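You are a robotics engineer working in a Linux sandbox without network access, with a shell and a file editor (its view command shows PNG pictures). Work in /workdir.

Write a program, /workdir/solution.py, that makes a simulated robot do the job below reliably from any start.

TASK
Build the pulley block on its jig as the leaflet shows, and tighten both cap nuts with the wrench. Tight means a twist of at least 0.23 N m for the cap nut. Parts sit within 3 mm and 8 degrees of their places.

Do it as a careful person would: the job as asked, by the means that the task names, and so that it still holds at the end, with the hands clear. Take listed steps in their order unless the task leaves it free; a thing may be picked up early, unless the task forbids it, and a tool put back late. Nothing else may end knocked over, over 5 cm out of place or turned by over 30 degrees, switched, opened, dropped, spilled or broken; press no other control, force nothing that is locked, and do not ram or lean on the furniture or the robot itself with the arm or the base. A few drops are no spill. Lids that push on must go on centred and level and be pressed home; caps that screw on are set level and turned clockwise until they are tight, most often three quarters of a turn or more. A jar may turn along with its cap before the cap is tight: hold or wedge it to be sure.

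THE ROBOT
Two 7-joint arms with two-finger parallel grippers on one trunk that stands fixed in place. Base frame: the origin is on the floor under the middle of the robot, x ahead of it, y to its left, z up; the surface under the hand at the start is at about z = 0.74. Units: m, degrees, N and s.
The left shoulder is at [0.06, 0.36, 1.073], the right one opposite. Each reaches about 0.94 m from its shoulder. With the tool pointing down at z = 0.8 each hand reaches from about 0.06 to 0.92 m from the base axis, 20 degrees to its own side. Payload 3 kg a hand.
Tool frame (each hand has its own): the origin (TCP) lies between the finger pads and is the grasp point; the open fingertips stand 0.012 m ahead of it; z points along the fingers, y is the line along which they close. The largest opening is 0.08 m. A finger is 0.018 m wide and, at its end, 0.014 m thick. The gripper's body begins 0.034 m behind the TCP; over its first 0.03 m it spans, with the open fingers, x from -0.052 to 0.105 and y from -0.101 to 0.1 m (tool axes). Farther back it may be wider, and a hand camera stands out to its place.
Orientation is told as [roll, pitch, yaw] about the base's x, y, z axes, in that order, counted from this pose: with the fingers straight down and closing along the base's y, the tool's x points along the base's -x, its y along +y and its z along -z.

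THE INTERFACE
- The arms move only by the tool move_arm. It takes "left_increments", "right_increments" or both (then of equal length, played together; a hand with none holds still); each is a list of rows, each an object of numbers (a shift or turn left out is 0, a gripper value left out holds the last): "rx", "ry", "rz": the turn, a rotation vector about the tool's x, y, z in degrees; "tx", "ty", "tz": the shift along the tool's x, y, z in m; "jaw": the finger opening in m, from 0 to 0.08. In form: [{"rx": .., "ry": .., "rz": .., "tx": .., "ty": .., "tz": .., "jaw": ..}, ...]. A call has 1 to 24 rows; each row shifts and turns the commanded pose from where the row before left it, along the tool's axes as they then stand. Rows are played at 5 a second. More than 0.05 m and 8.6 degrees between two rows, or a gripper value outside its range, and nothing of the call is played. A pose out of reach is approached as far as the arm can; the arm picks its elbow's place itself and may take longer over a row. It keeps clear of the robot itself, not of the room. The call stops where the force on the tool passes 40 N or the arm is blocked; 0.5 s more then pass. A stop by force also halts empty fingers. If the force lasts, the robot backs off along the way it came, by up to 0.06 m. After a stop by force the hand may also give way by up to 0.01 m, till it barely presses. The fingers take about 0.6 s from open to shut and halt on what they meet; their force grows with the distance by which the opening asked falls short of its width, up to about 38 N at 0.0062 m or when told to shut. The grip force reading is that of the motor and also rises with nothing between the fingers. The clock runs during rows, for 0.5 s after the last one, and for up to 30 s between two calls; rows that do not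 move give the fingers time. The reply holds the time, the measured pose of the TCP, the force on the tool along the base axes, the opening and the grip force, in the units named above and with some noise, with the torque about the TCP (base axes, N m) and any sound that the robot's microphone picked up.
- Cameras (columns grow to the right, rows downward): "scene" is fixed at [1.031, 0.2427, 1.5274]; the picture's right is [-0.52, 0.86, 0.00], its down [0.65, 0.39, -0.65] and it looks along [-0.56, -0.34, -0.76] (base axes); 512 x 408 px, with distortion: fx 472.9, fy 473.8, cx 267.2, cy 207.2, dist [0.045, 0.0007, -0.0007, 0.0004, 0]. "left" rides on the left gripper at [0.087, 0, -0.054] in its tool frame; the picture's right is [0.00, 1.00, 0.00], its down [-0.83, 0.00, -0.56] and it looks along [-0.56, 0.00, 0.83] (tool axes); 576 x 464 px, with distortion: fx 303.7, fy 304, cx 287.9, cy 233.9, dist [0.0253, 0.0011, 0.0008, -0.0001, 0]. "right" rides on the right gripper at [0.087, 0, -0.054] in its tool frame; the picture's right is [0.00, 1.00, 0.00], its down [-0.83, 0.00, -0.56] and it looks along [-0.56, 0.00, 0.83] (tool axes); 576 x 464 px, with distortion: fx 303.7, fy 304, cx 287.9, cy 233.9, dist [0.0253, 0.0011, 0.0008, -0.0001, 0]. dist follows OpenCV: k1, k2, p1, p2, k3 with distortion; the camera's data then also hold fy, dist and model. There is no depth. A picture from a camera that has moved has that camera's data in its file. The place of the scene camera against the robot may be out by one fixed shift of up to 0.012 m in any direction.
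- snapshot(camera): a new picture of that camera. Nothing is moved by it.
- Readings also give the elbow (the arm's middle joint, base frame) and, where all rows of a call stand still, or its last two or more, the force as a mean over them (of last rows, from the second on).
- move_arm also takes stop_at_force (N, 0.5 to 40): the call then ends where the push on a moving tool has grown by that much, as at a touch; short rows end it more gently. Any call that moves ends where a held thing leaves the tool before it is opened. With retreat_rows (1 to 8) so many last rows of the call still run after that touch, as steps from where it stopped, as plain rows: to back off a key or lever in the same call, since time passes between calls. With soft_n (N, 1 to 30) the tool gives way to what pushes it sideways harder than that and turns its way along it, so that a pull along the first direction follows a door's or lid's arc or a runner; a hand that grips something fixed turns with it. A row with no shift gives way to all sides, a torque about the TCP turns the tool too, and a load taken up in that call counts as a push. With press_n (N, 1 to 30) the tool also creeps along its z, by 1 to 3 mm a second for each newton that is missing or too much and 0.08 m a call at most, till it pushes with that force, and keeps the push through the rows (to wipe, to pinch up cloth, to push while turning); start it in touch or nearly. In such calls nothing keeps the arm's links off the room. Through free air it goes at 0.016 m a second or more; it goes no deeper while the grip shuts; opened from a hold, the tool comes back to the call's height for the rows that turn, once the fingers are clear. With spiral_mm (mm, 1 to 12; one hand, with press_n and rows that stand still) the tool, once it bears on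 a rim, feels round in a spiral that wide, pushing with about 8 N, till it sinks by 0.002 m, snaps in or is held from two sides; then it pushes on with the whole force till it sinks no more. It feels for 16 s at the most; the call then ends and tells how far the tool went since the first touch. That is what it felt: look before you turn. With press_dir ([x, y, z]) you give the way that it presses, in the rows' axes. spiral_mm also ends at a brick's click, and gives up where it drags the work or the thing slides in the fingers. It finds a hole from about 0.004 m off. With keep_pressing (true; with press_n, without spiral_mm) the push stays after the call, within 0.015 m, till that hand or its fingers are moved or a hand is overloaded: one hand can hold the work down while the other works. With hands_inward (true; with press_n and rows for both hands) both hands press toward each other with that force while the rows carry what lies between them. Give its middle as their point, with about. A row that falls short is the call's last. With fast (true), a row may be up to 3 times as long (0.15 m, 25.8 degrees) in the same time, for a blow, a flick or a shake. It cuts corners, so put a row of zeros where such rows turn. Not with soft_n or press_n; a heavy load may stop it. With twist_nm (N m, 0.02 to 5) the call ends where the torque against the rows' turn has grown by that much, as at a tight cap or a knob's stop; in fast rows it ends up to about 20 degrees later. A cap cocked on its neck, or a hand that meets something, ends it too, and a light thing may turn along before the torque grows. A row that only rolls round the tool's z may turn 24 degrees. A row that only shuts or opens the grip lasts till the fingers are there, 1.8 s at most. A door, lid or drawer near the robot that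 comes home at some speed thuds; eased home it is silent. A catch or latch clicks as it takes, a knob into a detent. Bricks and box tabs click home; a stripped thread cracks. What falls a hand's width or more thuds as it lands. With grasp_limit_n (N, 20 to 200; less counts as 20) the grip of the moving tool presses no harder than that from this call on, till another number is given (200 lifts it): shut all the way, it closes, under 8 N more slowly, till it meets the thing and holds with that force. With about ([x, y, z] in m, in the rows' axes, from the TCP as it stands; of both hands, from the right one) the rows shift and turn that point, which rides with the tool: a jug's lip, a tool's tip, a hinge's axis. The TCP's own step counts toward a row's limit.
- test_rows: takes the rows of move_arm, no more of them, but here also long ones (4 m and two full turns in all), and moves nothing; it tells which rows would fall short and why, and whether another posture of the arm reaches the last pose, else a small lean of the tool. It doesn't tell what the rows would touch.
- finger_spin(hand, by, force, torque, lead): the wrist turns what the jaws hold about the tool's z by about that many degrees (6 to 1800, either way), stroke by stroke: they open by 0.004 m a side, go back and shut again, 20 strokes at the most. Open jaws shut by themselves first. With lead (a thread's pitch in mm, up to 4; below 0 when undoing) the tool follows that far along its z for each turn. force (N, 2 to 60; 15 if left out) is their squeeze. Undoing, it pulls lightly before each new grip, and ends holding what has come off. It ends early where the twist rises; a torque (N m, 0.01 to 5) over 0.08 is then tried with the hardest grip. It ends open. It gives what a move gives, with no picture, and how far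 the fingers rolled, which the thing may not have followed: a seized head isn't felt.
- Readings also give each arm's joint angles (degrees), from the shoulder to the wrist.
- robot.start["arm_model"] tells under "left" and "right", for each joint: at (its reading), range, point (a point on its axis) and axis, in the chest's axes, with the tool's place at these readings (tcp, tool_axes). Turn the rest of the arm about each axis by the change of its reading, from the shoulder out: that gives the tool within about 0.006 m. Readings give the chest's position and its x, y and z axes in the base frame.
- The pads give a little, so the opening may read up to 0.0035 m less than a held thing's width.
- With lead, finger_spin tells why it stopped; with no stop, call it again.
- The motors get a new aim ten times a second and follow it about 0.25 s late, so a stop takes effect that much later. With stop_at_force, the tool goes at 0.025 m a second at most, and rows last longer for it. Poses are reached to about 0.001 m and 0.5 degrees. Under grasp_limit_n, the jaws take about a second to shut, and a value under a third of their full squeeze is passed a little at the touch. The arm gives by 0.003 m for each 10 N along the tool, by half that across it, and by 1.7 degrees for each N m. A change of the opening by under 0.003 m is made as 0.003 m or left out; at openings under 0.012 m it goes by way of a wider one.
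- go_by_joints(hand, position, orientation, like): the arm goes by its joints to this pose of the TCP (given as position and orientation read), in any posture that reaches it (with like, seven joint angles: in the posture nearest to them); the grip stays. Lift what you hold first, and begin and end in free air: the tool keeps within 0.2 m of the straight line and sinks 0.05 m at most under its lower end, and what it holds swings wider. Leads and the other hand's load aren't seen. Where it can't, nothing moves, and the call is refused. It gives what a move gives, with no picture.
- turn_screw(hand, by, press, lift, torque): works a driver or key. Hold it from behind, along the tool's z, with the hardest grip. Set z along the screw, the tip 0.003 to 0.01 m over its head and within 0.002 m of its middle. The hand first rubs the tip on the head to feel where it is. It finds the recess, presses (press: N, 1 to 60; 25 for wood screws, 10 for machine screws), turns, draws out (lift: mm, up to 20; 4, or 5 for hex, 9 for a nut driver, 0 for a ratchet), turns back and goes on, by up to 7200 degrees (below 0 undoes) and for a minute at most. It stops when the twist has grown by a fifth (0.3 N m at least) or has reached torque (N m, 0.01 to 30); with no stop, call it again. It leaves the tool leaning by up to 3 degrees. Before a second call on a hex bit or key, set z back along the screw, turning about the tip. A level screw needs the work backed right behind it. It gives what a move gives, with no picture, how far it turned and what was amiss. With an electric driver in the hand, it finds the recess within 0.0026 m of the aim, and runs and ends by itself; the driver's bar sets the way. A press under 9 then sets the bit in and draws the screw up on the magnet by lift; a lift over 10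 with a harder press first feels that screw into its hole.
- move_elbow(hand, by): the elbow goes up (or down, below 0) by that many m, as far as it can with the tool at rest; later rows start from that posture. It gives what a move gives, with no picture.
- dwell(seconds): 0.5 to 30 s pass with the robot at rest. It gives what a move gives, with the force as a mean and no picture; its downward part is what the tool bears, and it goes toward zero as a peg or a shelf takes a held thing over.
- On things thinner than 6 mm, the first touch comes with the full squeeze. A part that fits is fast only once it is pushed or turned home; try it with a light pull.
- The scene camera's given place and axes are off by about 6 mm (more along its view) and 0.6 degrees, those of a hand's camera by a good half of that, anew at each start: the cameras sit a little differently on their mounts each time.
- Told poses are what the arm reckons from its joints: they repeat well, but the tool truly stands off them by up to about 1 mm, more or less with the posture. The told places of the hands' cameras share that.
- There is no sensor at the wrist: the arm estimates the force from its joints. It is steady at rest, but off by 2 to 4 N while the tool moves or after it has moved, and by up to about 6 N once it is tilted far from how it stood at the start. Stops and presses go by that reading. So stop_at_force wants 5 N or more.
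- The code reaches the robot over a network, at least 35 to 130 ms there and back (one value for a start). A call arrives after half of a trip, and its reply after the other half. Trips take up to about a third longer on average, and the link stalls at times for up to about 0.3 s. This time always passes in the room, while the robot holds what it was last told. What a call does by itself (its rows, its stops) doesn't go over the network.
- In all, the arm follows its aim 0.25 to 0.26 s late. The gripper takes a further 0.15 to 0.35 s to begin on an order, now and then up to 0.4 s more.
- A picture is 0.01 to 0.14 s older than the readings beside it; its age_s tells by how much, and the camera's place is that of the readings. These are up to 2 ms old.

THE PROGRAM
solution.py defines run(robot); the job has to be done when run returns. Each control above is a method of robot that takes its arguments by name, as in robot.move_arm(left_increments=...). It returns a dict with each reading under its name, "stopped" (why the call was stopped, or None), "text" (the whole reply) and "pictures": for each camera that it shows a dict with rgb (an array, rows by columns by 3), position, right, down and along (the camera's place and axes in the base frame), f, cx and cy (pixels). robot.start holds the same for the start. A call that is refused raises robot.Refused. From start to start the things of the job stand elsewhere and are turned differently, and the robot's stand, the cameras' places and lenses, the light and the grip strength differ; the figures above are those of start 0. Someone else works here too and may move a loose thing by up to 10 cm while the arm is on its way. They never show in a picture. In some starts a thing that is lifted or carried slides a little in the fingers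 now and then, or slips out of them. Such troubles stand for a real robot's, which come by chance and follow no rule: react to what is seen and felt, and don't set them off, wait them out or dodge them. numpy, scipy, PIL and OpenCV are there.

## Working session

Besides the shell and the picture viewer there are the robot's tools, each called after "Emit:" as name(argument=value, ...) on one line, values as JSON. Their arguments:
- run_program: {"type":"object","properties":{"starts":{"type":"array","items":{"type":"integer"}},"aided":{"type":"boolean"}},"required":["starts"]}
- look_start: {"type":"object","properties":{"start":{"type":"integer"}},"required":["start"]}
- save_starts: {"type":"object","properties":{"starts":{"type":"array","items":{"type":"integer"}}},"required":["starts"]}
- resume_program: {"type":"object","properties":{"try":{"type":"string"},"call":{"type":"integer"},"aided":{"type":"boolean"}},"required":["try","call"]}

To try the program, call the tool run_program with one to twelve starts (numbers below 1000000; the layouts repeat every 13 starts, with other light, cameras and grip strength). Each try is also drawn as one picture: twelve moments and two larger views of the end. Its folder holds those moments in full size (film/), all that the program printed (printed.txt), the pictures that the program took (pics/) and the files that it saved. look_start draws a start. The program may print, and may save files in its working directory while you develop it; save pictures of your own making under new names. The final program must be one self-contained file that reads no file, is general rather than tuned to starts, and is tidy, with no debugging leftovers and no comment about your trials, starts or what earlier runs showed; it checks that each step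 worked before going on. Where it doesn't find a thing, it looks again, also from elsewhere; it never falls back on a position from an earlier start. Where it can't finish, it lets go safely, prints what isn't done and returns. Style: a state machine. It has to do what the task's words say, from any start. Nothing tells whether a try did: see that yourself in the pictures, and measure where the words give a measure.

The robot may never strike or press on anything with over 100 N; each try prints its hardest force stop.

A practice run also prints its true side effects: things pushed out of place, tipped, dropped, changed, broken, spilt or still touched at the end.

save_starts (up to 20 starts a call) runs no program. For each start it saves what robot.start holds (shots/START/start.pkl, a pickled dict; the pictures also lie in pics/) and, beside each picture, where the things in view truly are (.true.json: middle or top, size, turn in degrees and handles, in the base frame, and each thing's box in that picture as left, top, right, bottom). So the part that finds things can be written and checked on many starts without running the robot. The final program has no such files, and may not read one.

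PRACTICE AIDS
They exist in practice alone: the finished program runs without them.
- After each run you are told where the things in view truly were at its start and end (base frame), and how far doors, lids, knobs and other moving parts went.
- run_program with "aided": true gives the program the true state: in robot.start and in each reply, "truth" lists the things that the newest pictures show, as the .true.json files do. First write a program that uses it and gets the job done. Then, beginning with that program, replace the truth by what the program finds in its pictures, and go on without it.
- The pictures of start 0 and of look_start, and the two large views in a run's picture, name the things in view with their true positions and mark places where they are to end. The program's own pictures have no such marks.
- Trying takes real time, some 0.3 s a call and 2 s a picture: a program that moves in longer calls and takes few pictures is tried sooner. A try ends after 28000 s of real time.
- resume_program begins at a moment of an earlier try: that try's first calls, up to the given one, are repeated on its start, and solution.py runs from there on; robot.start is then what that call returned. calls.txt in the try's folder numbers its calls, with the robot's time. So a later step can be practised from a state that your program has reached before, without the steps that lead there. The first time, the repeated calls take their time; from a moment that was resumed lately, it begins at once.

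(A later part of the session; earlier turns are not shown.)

Emit:
run_program(starts=[0,4,5,8], aided=true)

```text
start 0: the program ran to its end; ended at 1662 s after 580 calls; force stops 0; side effects: none; picture: runs/023_start0/film.png
truly, at the start (base frame, m): long axle sleeve middle [0.744, -0.045, 0.758], turned -119.0 degrees; nylon sheave middle [0.797, -0.117, 0.748], turned 146.0 degrees; short collar middle [0.448, -0.115, 0.746], turned 88.0 degrees; nylon sheave middle [0.747, 0.024, 0.748], turned -42.0 degrees; short collar middle [0.54, -0.184, 0.746], turned -81.0 degrees; divider disc middle [0.451, 0.032, 0.751], turned -180.0 degrees; cheek plate middle [0.34, 0.035, 0.752], turned 180.0 degrees; lifting hook middle [0.577, 0.025, 0.747], turned 79.0 degrees; cap nut middle [0.505, 0.093, 0.748], turned -44.0 degrees; cap nut middle [0.832, -0.033, 0.748], turned 145.0 degrees; leaflet middle [0.606, -0.341, 0.873], turned 175.0 degrees; wrench middle [0.385, -0.19, 0.755], turned -180.0 degrees; ignition lead boot middle [0.565, -0.563, 0.747], turned 180.0 degrees; ignition lead boot middle [0.625, -0.563, 0.747], turned 180.0 degrees
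truly, at the end (base frame, m): nylon sheave middle [0.676, -0.13, 0.772], turned -34.0 degrees; nylon sheave middle [0.676, -0.13, 0.792], turned -57.0 degrees; short collar middle [0.604, -0.13, 0.77], turned -171.0 degrees; divider disc middle [0.676, -0.13, 0.782], turned -180.0 degrees; cheek plate middle [0.64, -0.13, 0.803], turned 0.0 degrees; lifting hook middle [0.566, -0.128, 0.782], turned -179.0 degrees; cap nut middle [0.604, -0.13, 0.815], turned -55.0 degrees; cap nut middle [0.676, -0.13, 0.815], turned -80.0 degrees
Not done: tightening the nut over the hook
Not done: tightening the nut over the sheaves
Not done: the wrench back in its place

start 4: the program ran to its end; ended at 601 s after 193 calls; force stops 0; side effects: none; picture: runs/023_start4/film.png
truly, at the start (base frame, m): long axle sleeve middle [0.804, -0.213, 0.758], turned 37.0 degrees; nylon sheave middle [0.693, -0.075, 0.748], turned -41.0 degrees; short collar middle [0.641, -0.191, 0.746], turned -6.0 degrees; nylon sheave middle [0.579, -0.208, 0.748], turned 175.0 degrees; short collar middle [0.626, -0.115, 0.746], turned 174.0 degrees; divider disc middle [0.699, -0.297, 0.741], turned -68.0 degrees; cheek plate middle [0.615, -0.41, 0.752], turned -90.0 degrees; lifting hook middle [0.759, -0.423, 0.747], turned 107.0 degrees; cap nut middle [0.745, 0.162, 0.748], turned -106.0 degrees; cap nut middle [0.64, 0.147, 0.748], turned 94.0 degrees; blue dripper middle [0.6, 0.22, 0.754], turned -90.0 degrees; red dripper middle [0.68, 0.17, 0.754], turned -90.0 degrees; blanking cap middle [0.68, 0.29, 0.75], turned -90.0 degrees; yellow dripper middle [0.6, 0.34, 0.754], turned -90.0 degrees; wrench middle [0.84, -0.365, 0.755], turned -90.0 degrees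; red dripper middle [0.68, 0.4, 0.754], turned -90.0 degrees
truly, at the end (base frame, m): long axle sleeve middle [0.786, -0.108, 0.782], turned -35.0 degrees; nylon sheave middle [0.693, -0.075, 0.748], turned -41.0 degrees; short collar middle [0.641, -0.191, 0.746], turned -6.0 degrees; nylon sheave middle [0.579, -0.208, 0.748], turned 175.0 degrees; short collar middle [0.626, -0.115, 0.746], turned 174.0 degrees; divider disc middle [0.699, -0.297, 0.741], turned -68.0 degrees; cheek plate middle [0.615, -0.41, 0.752], turned -90.0 degrees; lifting hook middle [0.759, -0.423, 0.747], turned 107.0 degrees; cap nut middle [0.745, 0.162, 0.748], turned -106.0 degrees; cap nut middle [0.64, 0.147, 0.748], turned 94.0 degrees
the sleeve on its stud: stopped in row 17 (right hand): the held thing left the tool; the commanded pose is now the measured one
Not done: the sleeve on its stud
Not done: the first sheave on the sleeve
Not done: the disc on the sleeve
Not done: the second sheave on the sleeve
Not done: the first collar on its stud
Not done: the hook on its stud
Not done: the second collar on its stud
Not done: the cheek plate on both studs
Not done: a cap nut over the sheaves
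Not done: a cap nut over the hook
Not done: tightening the nut over the hook
Not done: tightening the nut over the sheaves
Not done: the wrench back in its place

start 5: the program ran to its end; ended at 1799 s after 602 calls; force stops 0; side effects: none; picture: runs/023_start5/film.png
truly, at the start (base frame, m): long axle sleeve middle [0.416, -0.078, 0.758], turned 81.0 degrees; nylon sheave middle [0.768, -0.139, 0.748], turned -72.0 degrees; short collar middle [0.835, -0.1, 0.746], turned 176.0 degrees; nylon sheave middle [0.75, 0.05, 0.748], turned -40.0 degrees; short collar middle [0.542, -0.169, 0.746], turned -31.0 degrees; divider disc middle [0.554, -0.023, 0.741], turned -162.0 degrees; cheek plate middle [0.331, 0.073, 0.748], turned -179.0 degrees; lifting hook middle [0.328, -0.08, 0.747], turned -93.0 degrees; cap nut middle [0.67, -0.009, 0.748], turned 112.0 degrees; cap nut middle [0.617, 0.027, 0.748], turned 14.0 degrees; leaflet middle [0.501, -0.372, 0.873], turned -175.0 degrees; wrench middle [0.385, -0.19, 0.755], turned -180.0 degrees
truly, at the end (base frame, m): nylon sheave middle [0.676, -0.129, 0.772], turned -164.0 degrees; nylon sheave middle [0.675, -0.13, 0.792], turned 170.0 degrees; short collar middle [0.604, -0.13, 0.77], turned 179.0 degrees; divider disc middle [0.676, -0.13, 0.782], turned 39.0 degrees; cheek plate middle [0.64, -0.13, 0.803], turned -1.0 degrees; lifting hook middle [0.566, -0.128, 0.782], turned -179.0 degrees; cap nut middle [0.676, -0.13, 0.815], turned -80.0 degrees; cap nut middle [0.604, -0.13, 0.815], turned 79.0 degrees; leaflet middle [0.501, -0.372, 0.873], turned -175.0 degrees
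the sleeve on its stud: stopped in row 5 (right hand): the held thing left the tool; the commanded pose is now the measured one
the second collar on its stud: stopped in row 5 (right hand): the held thing left the tool; the commanded pose is now the measured one
the cheek plate on both studs: stopped in row 19 (right hand): the held thing left the tool; the commanded pose is now the measured one
Not done: tightening the nut over the sheaves
Not done: the wrench back in its place

start 8: the program ran to its end; ended at 2108 s after 705 calls; force stops 0; side effects: none; picture: runs/023_start8/film.png
truly, at the start (base frame, m): long axle sleeve middle [0.695, -0.076, 0.758], turned -53.0 degrees; nylon sheave middle [0.871, -0.13, 0.748], turned -174.0 degrees; short collar middle [0.559, -0.054, 0.746], turned 104.0 degrees; nylon sheave middle [0.708, -0.005, 0.748], turned -96.0 degrees; short collar middle [0.797, -0.033, 0.746], turned -149.0 degrees; divider disc middle [0.399, -0.078, 0.741], turned -178.0 degrees; cheek plate middle [0.34, 0.035, 0.752], turned 180.0 degrees; lifting hook middle [0.486, -0.086, 0.747], turned 91.0 degrees; cap nut middle [0.622, -0.064, 0.748], turned 51.0 degrees; cap nut middle [0.781, 0.034, 0.748], turned -81.0 degrees; leaflet middle [0.512, -0.333, 0.873], turned 178.0 degrees; wrench middle [0.385, -0.19, 0.755], turned -180.0 degrees
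truly, at the end (base frame, m): nylon sheave middle [0.676, -0.13, 0.792], turned 6.0 degrees; short collar middle [0.604, -0.13, 0.77], turned -3.0 degrees; nylon sheave middle [0.676, -0.13, 0.772], turned 90.0 degrees; divider disc middle [0.676, -0.13, 0.782], turned 153.0 degrees; cheek plate middle [0.64, -0.13, 0.803], turned -1.0 degrees; lifting hook middle [0.565, -0.128, 0.782], turned -179.0 degrees; cap nut middle [0.676, -0.13, 0.815], turned -34.0 degrees; cap nut middle [0.604, -0.13, 0.816], turned 131.0 degrees; leaflet middle [0.512, -0.333, 0.873], turned 178.0 degrees
the first collar on its stud: stopped in row 12 (right hand): the held thing left the tool; the commanded pose is now the measured one
a cap nut over the sheaves: stopped in row 11 (left hand): the held thing left the tool; the commanded pose is now the measured one
a cap nut over the sheaves: stopped in row 4 (left hand): the held thing left the tool; the commanded pose is now the measured one
Not done: tightening the nut over the hook
Not done: tightening the nut over the sheaves
Not done: the wrench back in its place
```

```bash
cd /workdir; cat > dev/lg.sh <<'E'
#!/bin/bash
sed 's/np.float64//g; s/np.True_/T/; s/np.False_/F/; s/  */ /g' /workdir/runs/$1/log.txt | cut -c1-${2:-190}
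E
chmod +x dev/lg.sh; dev/lg.sh 023_start0 | awk '/INSPECT wrench/{f=1} f' | head -60; echo; dev/lg.sh 023_start4 | head -32; grep -h cpu runs/023*/log.txt | sort -k4 -n | tail -3
```

```text
INSPECT wrench call 369 t1177 v111
 seen v113 [('(477.8 -189.5 13.6 y179.9 t1.1)', 'true[1, -1, 2] y-180.0 t2')]
 plan ('left', '(365.2 -189.4 16.8 y-0.0 t172.5)', (1.2), False) 
PICK wrench call 378 t1201 v114
 refine v114 [ 3.63 1.57 -0.57] [-0.58 -0.18 -0.08] sh 0.45 true[-3, -2, 2] y-180.0 t2
 feel short 0.42 (364.7 -189.8 16.7 y0.2 t172.8) [-1. -1.5 1.6]
 hand v115 [-0.03 -0.07 -0.8 ] mid [ 1.29 -0.65 -0.94] sh 0.5 w 17.8 true[0, -3, 0] y-179.0 t1
STAGE wrench call 388 t1223 v116
 hand v116 [-0.08 -0.3 0.14] mid [ 0.39 -0.08 -0.4 ] sh 0.46 w 17.8 true[-1, -1, 0] y150.0 t1
 ! 395 move_arm ['stop_at_force'] stopped in row 7 (left hand): touch
 feel short 5.06 (621.6 8.8 12.5 y-30.4 t173.6) [-1.2 -0.9 -0.6]
INSPECT wrench call 397 t1243 v117
 seen v119 [('(719.8 -48.0 5.4 y150.4 t1.2)', 'true[0, 0, 0] y151.0 t1')]
 plan ('right', '(622.4 7.3 13.5 y-29.6 t180.0)', (0.6), False) 
PICK wrench call 408 t1271 v120
 refine v120 [0.12 0.74 0.67] [ 0.48 0.27 -0.5 ] sh 0.35 true[-1, -2, 0] y151.0 t1
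 feel short -0.0 (622.2 6.6 13.0 y-29.5 t179.7) [0.1 0.1 0.8]
 hand v121 [ 0.43 -0.35 -0.03] mid [-0.01 -0.62 -0.28] sh 0.42 w 17.8 true[0, -1, -1] y151.0 t1
STAGE wrench call 414 t1287 v122
 hand v122 [ 0.13 -0.33 0.03] mid [ 0.28 -0.03 -0.33] sh 0.41 w 17.8 true[-1, -1, -1] y151.0 t1
 feel short 0.6 (624.3 8.9 13.5 y-29.9 t178.1) [-0.6 0.6 0. ]
INSPECT wrench call 420 t1301 v123
 seen v125 [('(721.2 -46.8 5.3 y150.9 t0.9)', 'true[0, 0, 0] y151.0 t1')]
 plan ('right', '(623.3 7.6 13.5 y-29.1 t180.0)', (0.5), False) 
PICK wrench call 427 t1318 v126
 refine v126 [-0.26 -1.07 -0.11] [ 0.32 -0.39 -1.13] sh 0.37 true[-1, 0, -1] y151.0 t1
 feel short 0.6 (623.2 8.0 13.6 y-29.2 t179.8) [0.5 0.4 1.3]
 hand v127 [ 0. -0.55 0.5 ] mid [-0.25 -0.43 -0.34] sh 0.44 w 17.8 true[-1, -2, -1] y151.0 t1
STAGE wrench call 437 t1338 v128
 hand v128 [ 0.25 -0.09 -0.04] mid [ 0.53 0.01 -0.07] sh 0.44 w 17.8 true[-1, -1, -1] y151.0 t1
 feel short 0.08 (623.3 9.3 13.6 y-29.6 t179.5) [-0.6 1.8 1.7]
INSPECT wrench call 446 t1357 v129
 seen v131 [('(721.1 -46.4 5.3 y151.0 t0.9)', 'true[0, 0, 0] y151.0 t1')]
 plan ('right', '(623.2 8.0 13.5 y-29.0 t180.0)', (0.5), False) 
PICK wrench call 453 t1374 v132
 refine v132 [ 0.06 -1.16 -0.05] [ 0.02 -0.27 -0.94] sh 0.37 true[-1, 0, -1] y151.0 t1
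 feel short -0.4 (622.7 7.8 12.6 y-29.2 t179.9) [-0.6 0.6 1.7]
 hand v133 [ 0.12 -0.45 0.27] mid [-0.43 -0.51 -0.28] sh 0.45 w 17.8 true[0, -2, -1] y152.0 t1
STAGE wrench call 463 t1395 v134
 hand v134 [0.2 0.05 0.03] mid [-0.09 -0.02 0.02] sh 0.43 w 17.8 true[-1, -1, -1] y151.0 t1
 feel short 0.06 (624.8 9.0 12.6 y-29.7 t179.5) [-0.6 1. 0. ]
INSPECT wrench call 472 t1413 v135
 seen v137 [('(722.0 -46.8 5.3 y151.0 t0.9)', 'true[0, 0, 0] y151.0 t1')]
 plan ('right', '(624.1 7.5 13.5 y-29.0 t180.0)', (0.5), False) 
PICK wrench call 479 t1430 v138
 refine v138 [ 0.49 -1.6 0.13] [-0.17 -0.01 -1.04] sh 0.38 true[-1, 0, 0] y151.0 t1
 feel short 0.1 (624.1 7.9 13.1 y-28.9 t179.7) [-0.1 0.2 0. ]
 hand v139 [-0.43 -0.81 0.24] mid [ 0.05 0.7 -0.42] sh 0.43 w 17.8 true[0, 0, -1] y152.0 t1
STAGE wrench call 488 t1450 v140
 hand v140 [-0.65 -0.18 0.01] mid [ 0.45 -0.01 -0.02] sh 0.43 w 17.8 true[-1, 0, -1] y151.0 t1
 feel short 0.14 (623.3 9.9 13.2 y-29.4 t179.7) [-0.2 0.6 0.3]
INSPECT wrench call 497 t1468 v141
 seen v143 [('(720.7 -45.3 5.3 y150.7 t0.8)', 'true[0, -1, 0] y151.0 t1')]
 plan ('right', '(623.0 9.5 13.5 y-29.3 t180.0)', (0.4), False) 
PICK wrench call 504 t1485 v144
 refine v144 [-3.44 0.74 -0.11] [-0.08 -0.42 -0.95] sh 0.34 true[3, -3, -1] y151.0 t1
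 feel short -0.2 (622.7 9.5 12.8 y-29.4 t179.9) [-0.2 -0.1 1.6]
 hand v145 [ 0.26 -0.42 0.05] mid [-0.14 -0.54 -0.15] sh 0.45 w 17.8 true[0, -2, 0] y152.0 t1
STAGE wrench call 511 t1502 v146
 hand v146 [ 0.19 -0.1 0.04] mid [ 0.53 -0.05 -0.1 ] sh 0.41 w 17.8 true[-1, -1, -1] y151.0 t1

PREPARE call 0 t0 v0
 cal [-1.28 0.93 0.56 0.02 0.2 0.32] (780.0 -110.1 0.0 y-89.8 t0.0) 0.76
 cal [ 0.54 -3.21 -1.71 -0.48 0.08 -0.26] (780.4 -109.9 0.0 y-90.0 t0.0) 0.84
SURVEY call 25 t61 v9
 loose [('late', 615, -410), ('ench', 838, -365), ('hook', 759, -424), ('eave', 579, -208), ('eave', 693, -75), ('disc', 699, -296), ('eeve', 805, -213), ('llar', 626, -115), ('llar', 641, -
 cpu 31.61 MB 662
INSPECT sleeve call 41 t90 v17
 seen v19 [('(804.8 -213.0 0.0 y0.0 t0.3)', 'true[-1, 0, 0] y37.0 t0')]
 plan ('right', '(804.8 -212.9 30.0 y-75.0 t180.0)', (0.0), T) 
PICK sleeve call 47 t133 v20
 refine v20 [-0.13 0.06 -0.02] [ 0.14 -0.01 -0. ] sh 0.73 true[0, 0, 0] y37.0 t0
 feel short 0.26 (805.3 -212.5 29.8 y-74.9 t179.7) [ 0.7 -0.2 -0.1]
 hand v21 [-0.28 -0.23 -0.06] mid [-0.03 0.06 0.04] sh 0.62 w 17.3 true[0, 0, 0] y34.0 t0
MOUNT sleeve call 57 t148 v22
 ! 58 move_arm [] stopped in row 17 (right hand): the held thing left the tool
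 EXC Hindered('stopped in row 17 (right hand): the held thing left the tool; the commanded pose is now the measured one') 
RECOVER sleeve call 58 t152 v22
SURVEY sleeve call 60 t156 v22
 loose [('late', 615, -410), ('ench', 839, -366), ('hook', 759, -425), ('eave', 693, -75), ('eave', 579, -208), ('disc', 699, -297), ('llar', 627, -115), ('llar', 641, -191), (' nut', 640, 1
 cpu 28.38 MB 662
SURVEY sleeve call 76 t184 v30
 loose [('late', 616, -410), ('ench', 839, -365), ('hook', 760, -424), ('eave', 579, -208), ('eave', 693, -75), ('disc', 699, -297), ('eeve', 600, 420), ('llar', 641, -190), ('llar', 627, -1
 cpu 31.95 MB 662
INSPECT sleeve call 92 t239 v38
 seen v40 []
SURVEY sleeve call 99 t287 v41
 loose [('late', 615, -410), ('ench', 839, -365), ('hook', 759, -424), ('eave', 579, -208), ('eave', 693, -75), ('disc', 699, -296), ('llar', 626, -115), ('llar', 641, -191), (' nut', 640, 1
 cpu 25.8 MB 662
SURVEY sleeve call 116 t321 v49
 loose [('late', 615, -410), ('ench', 839, -365), ('hook', 759, -424), ('eave', 693, -75), ('eave', 579, -208), ('disc', 699, -296), ('llar', 627, -115), ('llar', 641, -191), (' nut', 640, 1
 cpu 26.19 MB 662
SURVEY sleeve call 132 t372 v57
   cpu 25.02 MB 752
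   cpu 26.95 MB 752
   cpu 25.12 MB 790
```

```bash
cd /workdir; dev/lg.sh 023_start5 170 | grep -v "refine\|cpu\|EXC" | grep -B5 -A7 "left the tool" | cut -c1-150; dev/lg.sh 023_start5 170 | awk '/INSPECT wrench/{f=1} f' | grep -v "refine\|cpu" | head -70
```

```text
 plan ('right', '(415.5 -77.5 30.0 y150.0 t180.0)', (0.1), T) 
PICK sleeve call 69 t179 v26
 feel short -0.83 (415.5 -77.3 28.7 y149.9 t179.8) [-2.1 1.3 1.5]
 hand v27 [ 0. -0.18 -0.02] mid [-0.04 0.07 0.02] sh 0.59 w 17.4 true[0, -1, 0] y80.0 t0
MOUNT sleeve call 76 t195 v28
 ! 77 move_arm [] stopped in row 5 (right hand): the held thing left the tool
RECOVER sleeve call 77 t197 v28
SURVEY sleeve call 79 t201 v28
 loose [('late', 331, 74), ('hook', 328, -78), ('eave', 768, -137), ('eave', 749, 52), ('disc', 490, -86), ('eeve', 416, -77), ('llar', 834, -99), ('l
INSPECT sleeve call 96 t233 v36
 seen v38 []
SURVEY sleeve call 103 t279 v39
 loose [('late', 331, 73), ('ench', 384, -188), ('hook', 329, -78), ('eave', 768, -138), ('eave', 749, 51), ('disc', 491, -86), ('llar', 620, -40), ('
--
 plan ('right', '(833.5 -99.8 14.6 y-150.0 t172.5)', (1.6), T) 
PICK collar call 324 t798 v112
 feel short 0.23 (833.0 -99.8 14.3 y-150.1 t172.3) [-0.8 -0.4 2. ]
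 hand v113 [ 0.06 0.14 -0.04] mid [0.01 0.03 0.08] sh 0.53 w 20.2 true[1, -1, 1] y176.0 t0
MOUNT collar call 334 t816 v114
 ! 335 move_arm [] stopped in row 5 (right hand): the held thing left the tool
RECOVER collar call 335 t818 v114
SURVEY collar call 337 t821 v114
 loose [('late', 331, 74), ('llar', 828, -102), (' nut', 617, 28), (' nut', 670, -8)]
INSPECT collar call 354 t853 v122
 seen v124 [('(828.8 -102.7 0.1 y0.0 t0.1)', 'true[0, 0, 0] y175.0 t0')]
 plan ('right', '(828.2 -102.8 14.6 y15.0 t172.5)', (1.2), T) 
PICK collar call 361 t892 v125
--
 plan ('right', '(330.6 73.5 13.5 y-178.9 t180.0)', (2.6), T) 
PICK cheek plate call 391 t951 v134
 feel short 0.4 (329.9 73.7 13.4 y-178.9 t179.6) [-0.6 -0.2 3.3]
 hand v135 [ 0.66 -0.03 0.1 ] mid [-0.29 0.06 -0.06] sh 0.83 w 56.6 true[1, 0, 0] y-179.0 t13
MOUNT cheek plate call 399 t969 v136
 ! 400 move_arm [] stopped in row 19 (right hand): the held thing left the tool
RECOVER cheek plate call 400 t974 v136
SURVEY cheek plate call 402 t978 v136
 loose [('late', 477, -68), ('ench', 384, -188), (' nut', 617, 28), (' nut', 670, -8)]
INSPECT cheek plate call 418 t1006 v144
 seen v146 [('(477.5 -68.3 0.1 y119.3 t0.2)', 'true[1, -1, 0] y-61.0 t0')]
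 plan ('right', '(477.1 -67.8 13.1 y-60.7 t172.5)', (1.3), T) 
PICK cheek plate call 424 t1043 v147
INSPECT wrench call 542 t1658 v175
 seen v177 [('(479.1 -188.7 14.3 y-179.9 t1.3)', 'true[0, -1, 1] y-180.0 t2')]
 plan ('left', '(407.1 -188.8 18.3 y0.1 t180.0)', (1.8), T) 
PICK wrench call 551 t1684 v178
 feel short -0.11 (407.2 -188.9 17.7 y0.1 t179.6) [-0.8 -1.1 1.6]
 hand v179 [ 0.47 -0.68 0.1 ] mid [ 0.39 -0.92 -1.64] sh 0.6 w 16.5 true[-1, -3, -2] y-179.0 t2
FIT wrench call 561 t1705 v180
 hand v180 [ 0.08 -0.12 0.08] mid [ 0.01 -0.23 -0.4 ] sh 0.55 w 16.5 true[0, -3, -2] y-157.0 t1
 through v180 [-0.27 -0.66 -0.03 0. 0. 0.52] (604.3 -128.7 64.5 y-157.3 t0.0) true[0, -1, 0] y112.0 t0
 hand v181 [1.54 1.03 0.19] mid [ 0.1 -0.1 -0.48] sh 0.34 w 16.5 true[0, -2, -2] y-156.0 t2
 ring 10.86 (604.5 -129.0 83.4 y-157.7 t1.7) [ 3.4 -0.8 -0.7] [ 0.1 -0.23 -0.16] true[0, -1, 2] y113.0 t0
 hand v182 [ 0.49 -2.61 -0.15] mid [ 0.31 -0.09 -6.36] sh 0.52 w 16.8 true[0, -4, -9] y-156.0 t2
 ring 3.64 (604.9 -128.2 76.1 y-157.3 t2.8) [ 4.1 0.4 -0.8] [ 0.14 -0.24 -0.17] true[0, -1, 2] y114.0 t0
TIGHTEN wrench call 571 t1728 v183
 hand v183 [-0.17 -0.21 -1.9 ] mid [0.41 1.14 0.77] sh 0.52 w 16.8 true[-1, -3, -8] y167.0 t0
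 ring 3.65 (605.4 -128.4 76.1 y166.6 t3.1) [ 5.4 -8.9 0.3] [-0.01 -0.41 0.36] true[0, -1, 2] y80.0 t0
LIFT_OFF wrench call 586 t1749 v184
 hand v184 [-0.38 -0.73 0.93] mid [-0.26 -0.37 -0.23] sh 0.38 w 16.5 true[-1, -3, -8] y169.0 t1
 ring 6.84 (604.7 -127.5 79.3 y169.0 t1.4) [ 6.7 -1.6 -2.3] [ 0.08 -0.04 -0.05] true[0, -1, 2] y80.0 t0
 hand v185 [ 0.01 -3.73 -0.08] mid [ 1.1 -0.05 -1.08] sh 0.53 w 16.5 true[-2, -3, -8] y169.0 t1
 ring 8.17 (605.2 -128.2 80.7 y167.8 t4.2) [ 6.1 -1.9 -4.2] [-0.01 -0.04 0.06] true[0, -1, 2] y80.0 t0
 hand v186 [-1.05 -1.74 -0.19] mid [-0.36 -0.01 -1.2 ] sh 0.57 w 16.5 true[-1, -4, -9] y168.0 t1
 ring 7.98 (604.6 -128.6 80.5 y166.8 t6.6) [ 7.4 -1. -4. ] [ 0.03 0. -0.01] true[0, -1, 2] y80.0 t0
 hand v187 [ 0.29 0.3 -0.58] mid [0.29 0.3 0.15] sh 0.56 w 16.8 true[-1, -3, -10] y168.0 t1
 ring 8.37 (604.5 -128.6 80.9 y166.5 t6.0) [ 5.3 2.2 -3.5] [0.11 0.05 0.19] true[0, -1, 2] y80.0 t0
 hand v188 [ 0.15 0.29 -0.36] mid [0.19 0.23 0.36] sh 0.56 w 16.8 true[-1, -3, -10] y167.0 t1
 ring 8.69 (604.4 -128.7 81.2 y166.4 t5.6) [ 2.9 1.4 -3.5] [0.2 0. 0.26] true[0, -1, 2] y80.0 t0
 hand v189 [-2.93 -4.69 -1.17] mid [ 1.15 0.36 -0.59] sh 0.59 w 17.1 true[-2, -2, -9] y168.0 t6
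STAGE wrench call 598 t1783 v190
FINISH wrench call 598 t1783 v190
```

```bash
cd /workdir; ls; wc -l src/*.py; cat /tmp/sub.py; cat dev/lg.sh
```

```text
__pycache__
dev
pics
runs
shots
solution.py
src
start0
  279 src/a_geometry.py
  188 src/b_shapes.py
  221 src/c_vision.py
  336 src/d_finding.py
  235 src/e_arm.py
  102 src/f_bench.py
  140 src/g_plan.py
  511 src/h_job.py
 2012 total
def sub(path, old, new):
    path='/workdir/src/'+{'a':'a_geometry','b':'b_shapes','c':'c_vision','d':'d_finding','e':'e_arm','f':'f_bench','g':'g_plan','h':'h_job'}[path]+'.py'
    s=open(path).read(); assert s.count(old)==1,(path,old,s.count(old)); open(path,'w').write(s.replace(old,new))
def between(path, start, end, new):
    p='/workdir/src/'+{'a':'a_geometry','b':'b_shapes','c':'c_vision','d':'d_finding','e':'e_arm','f':'f_bench','g':'g_plan','h':'h_job'}[path]+'.py'
    s=open(p).read(); assert s.count(start)==1,(start,s.count(start)); i=s.index(start); j=s.index(end,i) if end else len(s); open(p,'w').write(s[:i]+new+s[j:])
#!/bin/bash
sed 's/np.float64//g; s/np.True_/T/; s/np.False_/F/; s/  */ /g' /workdir/runs/$1/log.txt | cut -c1-${2:-190}
```

```bash
cd /workdir; cat src/h_job.py
```

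```text
# ---------------------------------------------------------------------------
# The job, as a state machine
# ---------------------------------------------------------------------------

class State(Enum):
    PREPARE = auto()    # find the jig, and how the cameras sit on the hands
    SURVEY = auto()     # map the table and find the parts
    CHOOSE = auto()     # decide which part comes next
    PLAN = auto()       # decide how to take it
    INSPECT = auto()    # look at it closely
    PICK = auto()
    CARRY = auto()      # decide where it can go with the grip as it is
    STAGE = auto()      # lay it on bare wood, to take it anew
    MOUNT = auto()      # put it on its stud
    CHECK = auto()      # see that it sits there
    SPIN = auto()       # run a nut down with the fingers
    FIT = auto()        # put the wrench on a nut
    TIGHTEN = auto()
    LIFT_OFF = auto()   # take the wrench off the nut
    PUT_BACK = auto()   # lay the wrench where it was
    RECOVER = auto()    # get clear after a move that was hindered
    FINISH = auto()


@dataclass(frozen=True)
class Step:
    text: str
    kind: Kind
    state: State        # what is done once the part is in the hand
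    stud: int = 0       # -1: the stud for the sheaves, 1: the one for the hook, 0: both
    height: float = 0   # of the part's underside above the table


STEPS = (
    Step("the sleeve on its stud", sleeve, State.MOUNT, -1, 23.5 * MM),
    Step("the first sheave on the sleeve", sheave, State.MOUNT, -1, 23.5 * MM),
    Step("the disc on the sleeve", disc, State.MOUNT, -1, 40.5 * MM),
    Step("the second sheave on the sleeve", sheave, State.MOUNT, -1, 43.5 * MM),
    Step("the first collar on its stud", collar, State.MOUNT, 1, 23.5 * MM),
    Step("the hook on its stud", hook, State.MOUNT, 1, 35.5 * MM),
    Step("the second collar on its stud", collar, State.MOUNT, 1, 48.5 * MM),
    Step("the cheek plate on both studs", plate, State.MOUNT, 0, 61 * MM),
    Step("a cap nut over the sheaves", nut, State.MOUNT, -1, 64.5 * MM),
    Step("a cap nut over the hook", nut, State.MOUNT, 1, 64.5 * MM),
    Step("tightening the nut over the hook", wrench, State.FIT, 1, 72.5 * MM),
    Step("tightening the nut over the sheaves", wrench, State.FIT, -1, 72.5 * MM),
    Step("the wrench back in its place", wrench, State.PUT_BACK))

THREAD = 9 * MM         # a nut that is not yet screwed on stands this much over its seat
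SLEEVE_GUIDES = 52 * MM     # a part that is let go below this height slides down to its seat
TORQUE = 0.7            # N m: well over what is asked, as the reading is coarse
SWING = 48              # degrees: the longest stroke of the wrench
MOST_TRIES = {State.CHOOSE: 40, State.PLAN: 40, State.CARRY: 40, State.FIT: 24, State.LIFT_OFF: 20,
              State.INSPECT: 14, State.TIGHTEN: 10}     # within one step; 8 for the other states
SURVEY_SPOTS = [(x, -0.02) for x in (0.3, 0.12, -0.06, -0.24)] + [(x, -0.19) for x in (-0.24, -0.06, 0.12, 0.3)]


def rocking(start, end, reach, angle, rows=20):
    """Small poses that go from one height to another, swaying to all sides and turning to and fro.

    The wrench's ring has hardly any play: moved straight, it catches on a nut and jams there.
    """
    return [shift(z=height) @ turn(z=30 * (row // 2)) @ shift(reach * (-1) ** row)
            @ turn(z=angle * np.sin(0.9 * row) - 30 * (row // 2))
            for row, height in enumerate(np.linspace(start, end, rows))] + [shift(z=end)]


class Job:
    def __init__(self, robot):
        self.robot = robot
        readings = dict(robot.start)
        self.arms = [Arm(robot, side, readings) for side in ("left", "right")]
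        self.arm = self.bench = None    # the arm that is at work; the other one waits at home
        self.steps, self.tries = list(STEPS), Counter()
        self.part = self.way = None     # the part that is dealt with, and how it is taken
        self.hold = None                # the tool's pose in that part's frame, while it is held
        self.inspected = self.clearing = self.tight = False
        self.surveys = 0
        self.dismissed, self.failed = [], []    # false sightings, and picks that did not work
        self.nuts, self.wrench_home = {}, None

    def run(self, state=State.PREPARE):
        while state is not State.FINISH:
            self.tries[state] += 1
            if self.tries[state] > MOST_TRIES.get(state, 8):
                break
            try:
                state = getattr(self, state.name.lower())()
            except (Hindered, self.robot.Refused) as trouble:
                print(f"{self.steps[0].text}: {trouble}")
                state = State.RECOVER
        self.finish()

    # -- helpers --------------------------------------------------------------

    def use(self, arm):
        if self.arm not in (None, arm):
            self.arm.travel(self.arm.home, self.bench.relief())
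        self.arm = arm
        if arm.jig is not None:
            self.bench.move_jig(arm.jig)

    def travel(self, goal, jaw=None):
        load = (np.zeros((0, 3)) if self.hold is None
                else apply(inverse(self.hold), self.part.kind.shape.hull))
        self.arm.travel(goal, self.bench.relief(), load, jaw)

    def look_at(self, point, distance, yaw, pitch, arms=None, jaw=WIDE_OPEN):
        """A view of a point from whichever of the arms gets it best; None if none gets one."""
        relief = self.bench.relief()
        options = [(*viewpoint(arm, point, distance, relief, yaw, pitch), arm) for arm in arms or self.arms]
        tool, cost, arm = min(options, key=lambda entry: entry[1] + 2 * (entry[2] is not self.arm))
        if not np.isfinite(cost):
            return None
        self.use(arm)
        self.travel(tool, jaw)
        return arm.look()

    def seat(self, step):
        return self.bench.jig @ shift(step.stud * STUD_SPAN, 0, step.height)

    def target(self, step):
        if step.state is State.PUT_BACK:
            return Target(self.wrench_home[None], 3 * MM)
        if step.state is State.FIT:
            ring = shift(*self.seat(step)[:3, 3]) @ turn(z=heading(self.nuts[step.stud].pose[:, 0]))
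            return Target(ring @ wrench.twins, 0.5 * MM, True, (0, -SWING / 2, -SWING),
                          WRENCH.hull[WRENCH.hull[:, 0] > 0.025])
        if step.kind is nut:
            return Target(shift(z=THREAD) @ self.seat(step) @ nut.twins, MM, True)
        return Target(self.seat(step) @ step.kind.twins, max(SLEEVE_GUIDES - step.height, 4 * MM), True)

    def last_step(self, kind):
        """The last of the steps that mount this kind, and the bench as it will be before it."""
        index = max(k for k, step in enumerate(self.steps) if step.kind is kind)
        return self.steps[index], self.bench.with_mounted(
            [Part(step.kind, self.seat(step)) for step in self.steps[:index]])

    def is_hemmed_in(self, part):
        """Whether the block, as it grows, would make a part hard to take."""
        if part.kind is wrench or apart(part.pose, self.bench.jig) > 0.16:
            return False
        now, later = (min((way.cost for way in picks(self.arms, part, bench, False)), default=np.inf)
                      for bench in (self.bench, self.last_step(part.kind)[1]))
        return later > now + 1.5

    def is_holding(self):
        return -4 * MM < self.arm.opening - self.way.grip.width < 2.5 * MM

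    def see_hold(self, screens=(), view=None):
        """Finds how the part lies in the fingers. Returns how far it has moved in them."""
        kind, before = self.part.kind, self.hold
        if not self.is_holding():
            raise Hindered(f"the {kind.name} has left the fingers")
        hold, share = find_in_hand(view or self.arm.look(), kind, before, screens)
        if share < 0.25:
            self.way.firm = False
            return np.inf
        self.hold = hold
        return np.linalg.norm(apply(inverse(hold), kind.shape.hull)
                              - apply(inverse(before), kind.shape.hull), axis=1).max()

    def placings(self, target):
        return placings(self.arm, self.hold, self.way.grip.width, target, self.bench.relief())

    def let_go(self):
        self.part.pose = self.arm.tool @ inverse(self.hold)
        self.hold = None
        self.arm.set_jaw(self.way.grip.width + PLAY)
        self.arm.rise(25 * MM)

    def lay_down(self, pose):
        self.travel(shift(z=15 * MM) @ pose @ self.hold)
        self.see_hold()
        self.arm.settle(shift(z=15 * MM) @ pose @ self.hold)
        self.arm.feel((pose @ self.hold)[2, 3] - 1.5 * MM)
        self.let_go()
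        self.part.pose, self.inspected = pose, False
        self.bench.loose.append(self.part)

    def step_done(self):
        self.steps.pop(0)
        self.tries.clear()
        self.failed.clear()
        return State.CHOOSE

    # -- states ---------------------------------------------------------------

    def prepare(self):
        for arm in self.arms:
            raised = shift(z=arm.home[2, 3] - arm.tool[2, 3]) @ arm.tool
            arm.follow(paced([arm.tool, raised]))
            arm.follow(paced(arm.route(arm.home)))
        self.arm = None
        picture = self.robot.snapshot(camera="scene")["pictures"]["scene"]
        views = [View(picture, told_camera(picture))]
        jig = find_jig(views)
        if jig is None:
            for arm in self.arms:
                arm.follow(paced(arm.route(shift(0.25, -0.6 * arm.home[1, 3]) @ arm.home @ turn(y=-20))))
                views.append(arm.look())
                arm.follow(paced(arm.route(arm.home)))
            jig = find_jig(views[1:])
        if jig is None:
            return State.PREPARE
        leaflet = find_leaflet(Mosaic(views, [(JIG, jig)]), jig)
        self.bench = Bench(jig, jig @ shift(y=0.1) if leaflet is None else leaflet)
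        for arm in self.arms:
            views = [self.look_at(apply(self.bench.jig, 0.03 * UP), 0.19, yaw, 0, [arm], jaw)
                     for yaw, jaw in ((-45, 0.08), (5, 0.055), (55, 0.035), (105, 0.08))]
            if all(views):
                mount, jig, share = calibrate(views, self.bench.jig)
                if share > 0.6:
                    arm.mount, arm.jig = mount, jig
                    self.use(arm)
        if all(arm.jig is not None for arm in self.arms):
            return State.SURVEY
        if self.tries[State.PREPARE] < 3:
            return State.PREPARE
        self.arms = [arm for arm in self.arms if arm.jig is not None]
        return State.SURVEY if self.arms else State.FINISH

    def survey(self):
        yaw, offset = ((10, 0), (80, 0.06), (-45, -0.06))[self.surveys % 3]
        self.surveys += 1
        views = [self.look_at(apply(self.bench.jig, [x + offset, y, 0]), 0.27, yaw, 15)
                 for x, y in SURVEY_SPOTS]
        allowed = np.min([arm.chain.stretch(Mosaic.GRID) for arm in self.arms], axis=0) < 0.97
        for place in self.dismissed:
            allowed &= np.linalg.norm(Mosaic.GRID - place[:2], axis=-1) > 0.012
        kinds = [step.kind for step in self.steps if step.state is State.MOUNT] + [wrench]
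        self.bench.update(list(filter(None, views)), kinds, allowed)
        return State.CHOOSE

    def choose(self):
        if not self.steps:
            return State.FINISH
        if self.hold is not None:
            return State.CARRY
        parts = sorted((part for part in self.bench.loose if part.kind is self.steps[0].kind),
                       key=lambda part: apart(part.pose, self.bench.jig))
        if not parts:
            self.dismissed.clear()
            return State.SURVEY
        hemmed_in = [part for part in self.bench.loose
                     if self.steps[0] is STEPS[0] and self.tries[State.PICK] < 4 and self.is_hemmed_in(part)]
        self.part, self.clearing, self.inspected = (hemmed_in + parts)[0], bool(hemmed_in), False
        return State.PLAN

    def plan(self):
        part = self.part
        step, bench = self.last_step(part.kind) if self.clearing else (self.steps[0], self.bench)
        target = self.target(step)

        def ranked(firm):
            ways = picks(self.arms, part, self.bench, firm)
            for way in ways:
                way.cost += 0.7 * (way.arm is not self.arm) + 3 * sum(
                    np.linalg.norm(step_between(way.tool, tool) / np.repeat([8 * MM, 20], 3)) < 1
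                    for tool in self.failed)
            return sorted(ways, key=lambda way: way.cost)

        self.way = None if self.clearing else direct_pick(ranked(target.firm), part, target,
                                                          bench.relief(without=part))
        self.way = self.way or next(
            (way for way in ranked(False)[:8] if stopover(
                way.arm, self.arms, part, inverse(part.pose) @ way.tool, way.grip.width, target, bench)
             is not None), None)
        if not self.inspected:
            return State.INSPECT
        return State.PICK if self.way else State.SURVEY

    def inspect(self):
        part, kind = self.part, self.part.kind
        arms = [self.way.arm] if self.way else self.arms
        views = list(filter(None, (self.look_at(part.middle, 0.14 + 0.6 * kind.reach, yaw, 10, arms)
                                   for yaw in (-60, 30, 120))))
        near = np.linalg.norm(Mosaic.GRID - part.middle[:2], axis=-1) < 0.045
        found = views and sightings(Mosaic(views, self.bench.bodies(without=part)), kind, near, 1,
                                    kind.share)
        if not found:
            self.dismissed.append(part.middle)
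            return State.SURVEY
        part.pose, self.inspected = found[0].pose, True
        self.bench.update_around(part, views)
        return State.PLAN

    def pick(self):
        part, kind, way = self.part, self.part.kind, self.way
        self.use(way.arm)
        arm, opening = way.arm, way.grip.width + PLAY
        top = apply(part.pose, kind.shape.hull)[:, 2].max()
        hover = max(top + 12 * MM - apply(way.tool, hand_points(opening))[:, 2].min(), 0)
        self.travel(shift(z=hover) @ way.tool, opening)
        pose, share = refine([arm.look()], kind, part.pose, self.bench.bodies(without=part), 3 * MM, 3)
        if share < 0.75 * kind.share:
            self.inspected = False
            return State.INSPECT
        arm.settle(shift(z=hover) @ way.tool)
        if arm.feel(way.tool[2, 3] - 0.5 * MM, 4 * MM) > 5 * MM:
            self.failed.append(way.tool)
            raise Hindered(f"the hand met something on its way down to the {kind.name}")
        arm.set_jaw(0)
        hold = inverse(part.pose) @ arm.tool
        offset = apply(inverse(arm.tool), (part.pose @ way.grip.frame)[:3, 3])[1]
        if not self.is_holding() or not arm.rise(12 * MM, pace=4 * MM, stop_at_force=15):
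            self.failed.append(way.tool)
            raise Hindered(f"the {kind.name} did not come up")
        self.hold = hold @ shift(y=offset)
        self.bench.loose.remove(part)
        if kind is wrench and self.wrench_home is None:
            self.wrench_home = part.pose
        self.see_hold()
        return State.CARRY

    def carry(self):
        target = self.target(self.steps[0])
        slipped = np.linalg.norm(step_between(self.way.tool, self.part.pose @ self.hold)[3:])
        firm = self.way.firm and slipped < 14 and camera_gap(self.arm, self.part.kind, self.hold) > 0.026
        if self.clearing or (target.firm and not firm) or not self.placings(target):
            return State.STAGE
        return self.steps[0].state

    def stage(self):
        step, bench = self.last_step(self.part.kind) if self.clearing else (self.steps[0], self.bench)
        pose = stopover(self.arm, self.arms, self.part, self.hold, self.way.grip.width,
                        self.target(step), bench)
        if pose is None:
            return State.FINISH
        self.lay_down(pose)
        return State.CHOOSE if self.clearing else State.PLAN

    def mount(self):
        arm = self.arm
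        _, seat, lift = self.placings(self.target(self.steps[0]))[0]
        over = shift(z=TABLE + STUD_TOP + 5 * MM - seat[2, 3]) @ seat
        self.travel(over @ self.hold)
        if self.see_hold() > 3 * MM:
            return State.CARRY
        arm.settle(over @ self.hold)
        height = (seat @ self.hold)[2, 3] + max(lift, 0 if self.part.kind is nut else MM)
        if arm.feel(height) > 3 * MM:
            arm.play([{}] * 3, press_n=8, spiral_mm=3, press_dir=list(-arm.tool[2, :3]))
            arm.feel(height)
        if arm.tool[2, 3] - height > 3 * MM or self.see_hold(self.bench.assembly()) > 3 * MM:
            arm.rise((over @ self.hold)[2, 3] - arm.tool[2, 3] + 5 * MM)
            return State.CARRY
        self.let_go()
        self.part.pose = seat
        self.bench.mounted.append(self.part)
        return State.CHECK

    def see_on_stud(self, seat):
        """Looks at the part that was mounted last. False if it doesn't show on its stud."""
        part, views = self.part, []
        for yaw in (0, 110, -70):
            views += filter(None, [self.look_at(apply(seat, part.kind.centre), 0.14 + 0.5 * part.kind.reach,
                                                yaw, 0)])
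            if len(views) >= 2:
                pose, share = find_on_stud(views, part.kind, seat, self.bench.assembly(without=part))
                if share > 0.6 * part.kind.share:
                    part.pose = pose
                    return True
        return False

    def check(self):
        part, seat = self.part, self.part.pose
        seen = self.see_on_stud(seat)
        miss = step_between(seat, part.pose)
        if seen and abs(miss[2]) < 3 * MM and (part.kind is not hook or abs(miss[5]) < 4):
            return State.SPIN if part.kind is nut else self.step_done()
        self.bench.mounted.remove(part)
        self.bench.loose.append(part)
        self.inspected = True
        return State.PLAN if seen else State.SURVEY

    def spin(self):
        part, seat = self.part, self.seat(self.steps[0])
        tools = shift(*seat[:2, 3], part.pose[2, 3] + 14.5 * MM) @ twins(15) @ DOWN
        relief = self.bench.relief()
        costs = np.array([awkwardness(arm, tools, relief, 0.04) + (arm is not self.arm)
                          + abs(arm.chain.wrist_roll(tools) + 45) / 200 for arm in self.arms])
        which, yaw = np.unravel_index(costs.argmin(), costs.shape)
        self.use(self.arms[which])
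        arm, tool = self.arm, tools[yaw]
        tool[:2, 3] = self.seat(self.steps[0])[:2, 3]
        self.travel(shift(z=25 * MM) @ tool, 0.03)
        arm.settle(shift(z=25 * MM) @ tool)
        arm.feel(tool[2, 3])
        stops = 0
        for _ in range(9):
            stopped = arm.call("finger_spin", hand=arm.side, by=1200, force=15, torque=0.07, lead=1.5)
            stops = stops + 1 if stopped and arm.readings["fingers rolled"] < 45 else 0
            if stops == 2:
                break
        arm.rise(30 * MM)
        seat = self.seat(self.steps[0])
        if not self.see_on_stud(seat):
            self.bench.mounted.remove(part)
            return State.SURVEY
        if part.pose[2, 3] - seat[2, 3] > 2.5 * MM:
            return State.SPIN
        part.pose = shift(*seat[:3, 3]) @ turn(z=heading(part.pose[:, 0]))
        self.nuts[self.steps[0].stud] = part
        return self.step_done()

    def ring_height(self):
        """How far the wrench's ring is seen above its place on the nut; inf if it is not over it."""
        seen = np.isfinite(self.see_hold(self.bench.assembly()))
        miss = (self.arm.tool @ inverse(self.hold) - self.seat(self.steps[0]))[:3, 3]
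        return miss[2] if seen and np.linalg.norm(miss[:2]) < 2 * MM else np.inf

    def fit(self):
        arm, step = self.arm, self.steps[0]
        part, ring = self.nuts[step.stud], self.placings(self.target(step))[0][1]
        self.travel(shift(z=22 * MM) @ ring @ self.hold)
        view = arm.look()
        if self.see_hold(view=view) > 3 * MM:
            return State.CARRY
        pose = find_through_ring(view, part.pose, view.tool @ inverse(self.hold))
        miss = wrap(heading(pose[:, 0]) - heading(ring[:, 0]), 60)
        part.pose = part.pose @ turn(z=wrap(heading(pose[:, 0]) - heading(part.pose[:, 0])))
        if abs(miss) > 6:
            return State.CARRY
        ring = shift(*pose[:2, 3], ring[2, 3]) @ turn(z=heading(ring[:, 0]) + miss)
        arm.settle(shift(z=15 * MM) @ ring @ self.hold)
        for start, end, reach, deep_enough in ((12.8, 8.8, 0.9, 12), (8, 0.5, 0.3, 4)):
            arm.follow([ring @ sway @ self.hold for sway in rocking(start * MM, end * MM, reach * MM, 2)])
            if self.ring_height() > deep_enough * MM:
                return State.LIFT_OFF
        return State.TIGHTEN

    def tighten(self):
        arm, part = self.arm, self.nuts[self.steps[0].stud]
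        axis = shift(*(arm.tool @ inverse(self.hold))[:3, 3])

        def twist():
            lever = arm.tool[:3, 3] - axis[:3, 3]
            return arm.read("ft_torque")[2] + np.cross(lever, arm.read("wrist_force"))[2]

        def swing(angle):
            return arm.slide(axis @ turn(z=angle) @ inverse(axis) @ arm.tool)

        start, first, twists = heading(arm.tool[:, 1]), twist(), [0.0]
        while min(twists[-2:]) < TORQUE and wrap(start - heading(arm.tool[:, 1])) < SWING and swing(-3):
            twists.append(twist() - first)
        self.tight = min(twists[-2:]) >= TORQUE and self.ring_height() < 5 * MM
        part.pose = part.pose @ turn(z=wrap(heading(arm.tool[:, 1]) - start))
        swing(2 + 2 * np.clip(twists[-1], 0, 1.5))
        return State.LIFT_OFF

    def lift_off(self):
        arm, hold = self.arm, self.hold
        for _ in range(5):
            pose = arm.tool @ inverse(self.hold)
            ring = shift(*pose[:3, 3]) @ turn(z=heading(pose[:, 0]))
            arm.follow([ring @ sway @ hold for sway in rocking(0, 7.5 * MM, 0.5 * MM, 1.5)])
            if self.ring_height() > 14 * MM:
                break
        arm.rise(12 * MM, pace=4 * MM)
        self.see_hold()
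        tight, self.tight = self.tight, False
        return self.step_done() if tight else State.CARRY

    def put_back(self):
        part = self.part
        self.lay_down(self.wrench_home)
        views = list(filter(None, (self.look_at(part.middle, 0.2, yaw, 10) for yaw in (0, 90))))
        pose, share = refine(views, wrench, part.pose, self.bench.bodies(without=part), 8 * MM, 5)
        return self.step_done() if share > 0.75 * wrench.share else State.SURVEY

    def recover(self):
        if self.arm is None:
            return State.PREPARE
        if self.hold is not None and self.is_holding():
            self.arm.rise(20 * MM)
            return State.CARRY
        self.hold = None
        self.arm.set_jaw(self.arm.opening + PLAY)
        self.arm.rise(40 * MM)
        return State.SURVEY if self.surveys else State.PREPARE

    def set_aside(self):
        """Lays what is still held on bare wood, and opens the hand in any case."""
        for poses in itertools.islice(self.bench.free_spots(self.part.kind, self.arms), 60):
            for _, pose, _ in self.placings(Target(poses)):
                return self.lay_down(pose)
        self.let_go()

    def go_home(self):
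        if self.hold is not None:
            self.let_go()
        self.travel(self.arm.home)

    def finish(self):
        for action, is_due in ((self.set_aside, self.hold is not None), (self.go_home, self.arm)):
            try:
                if is_due:
                    action()
            except (Hindered, self.robot.Refused) as trouble:
                print(f"While leaving off: {trouble}")
        for step in self.steps:
            print(f"Not done: {step.text}")
        if not self.steps:
            print("The pulley block is built and both nuts are tight.")


def run(robot):
    Job(robot).run()
```

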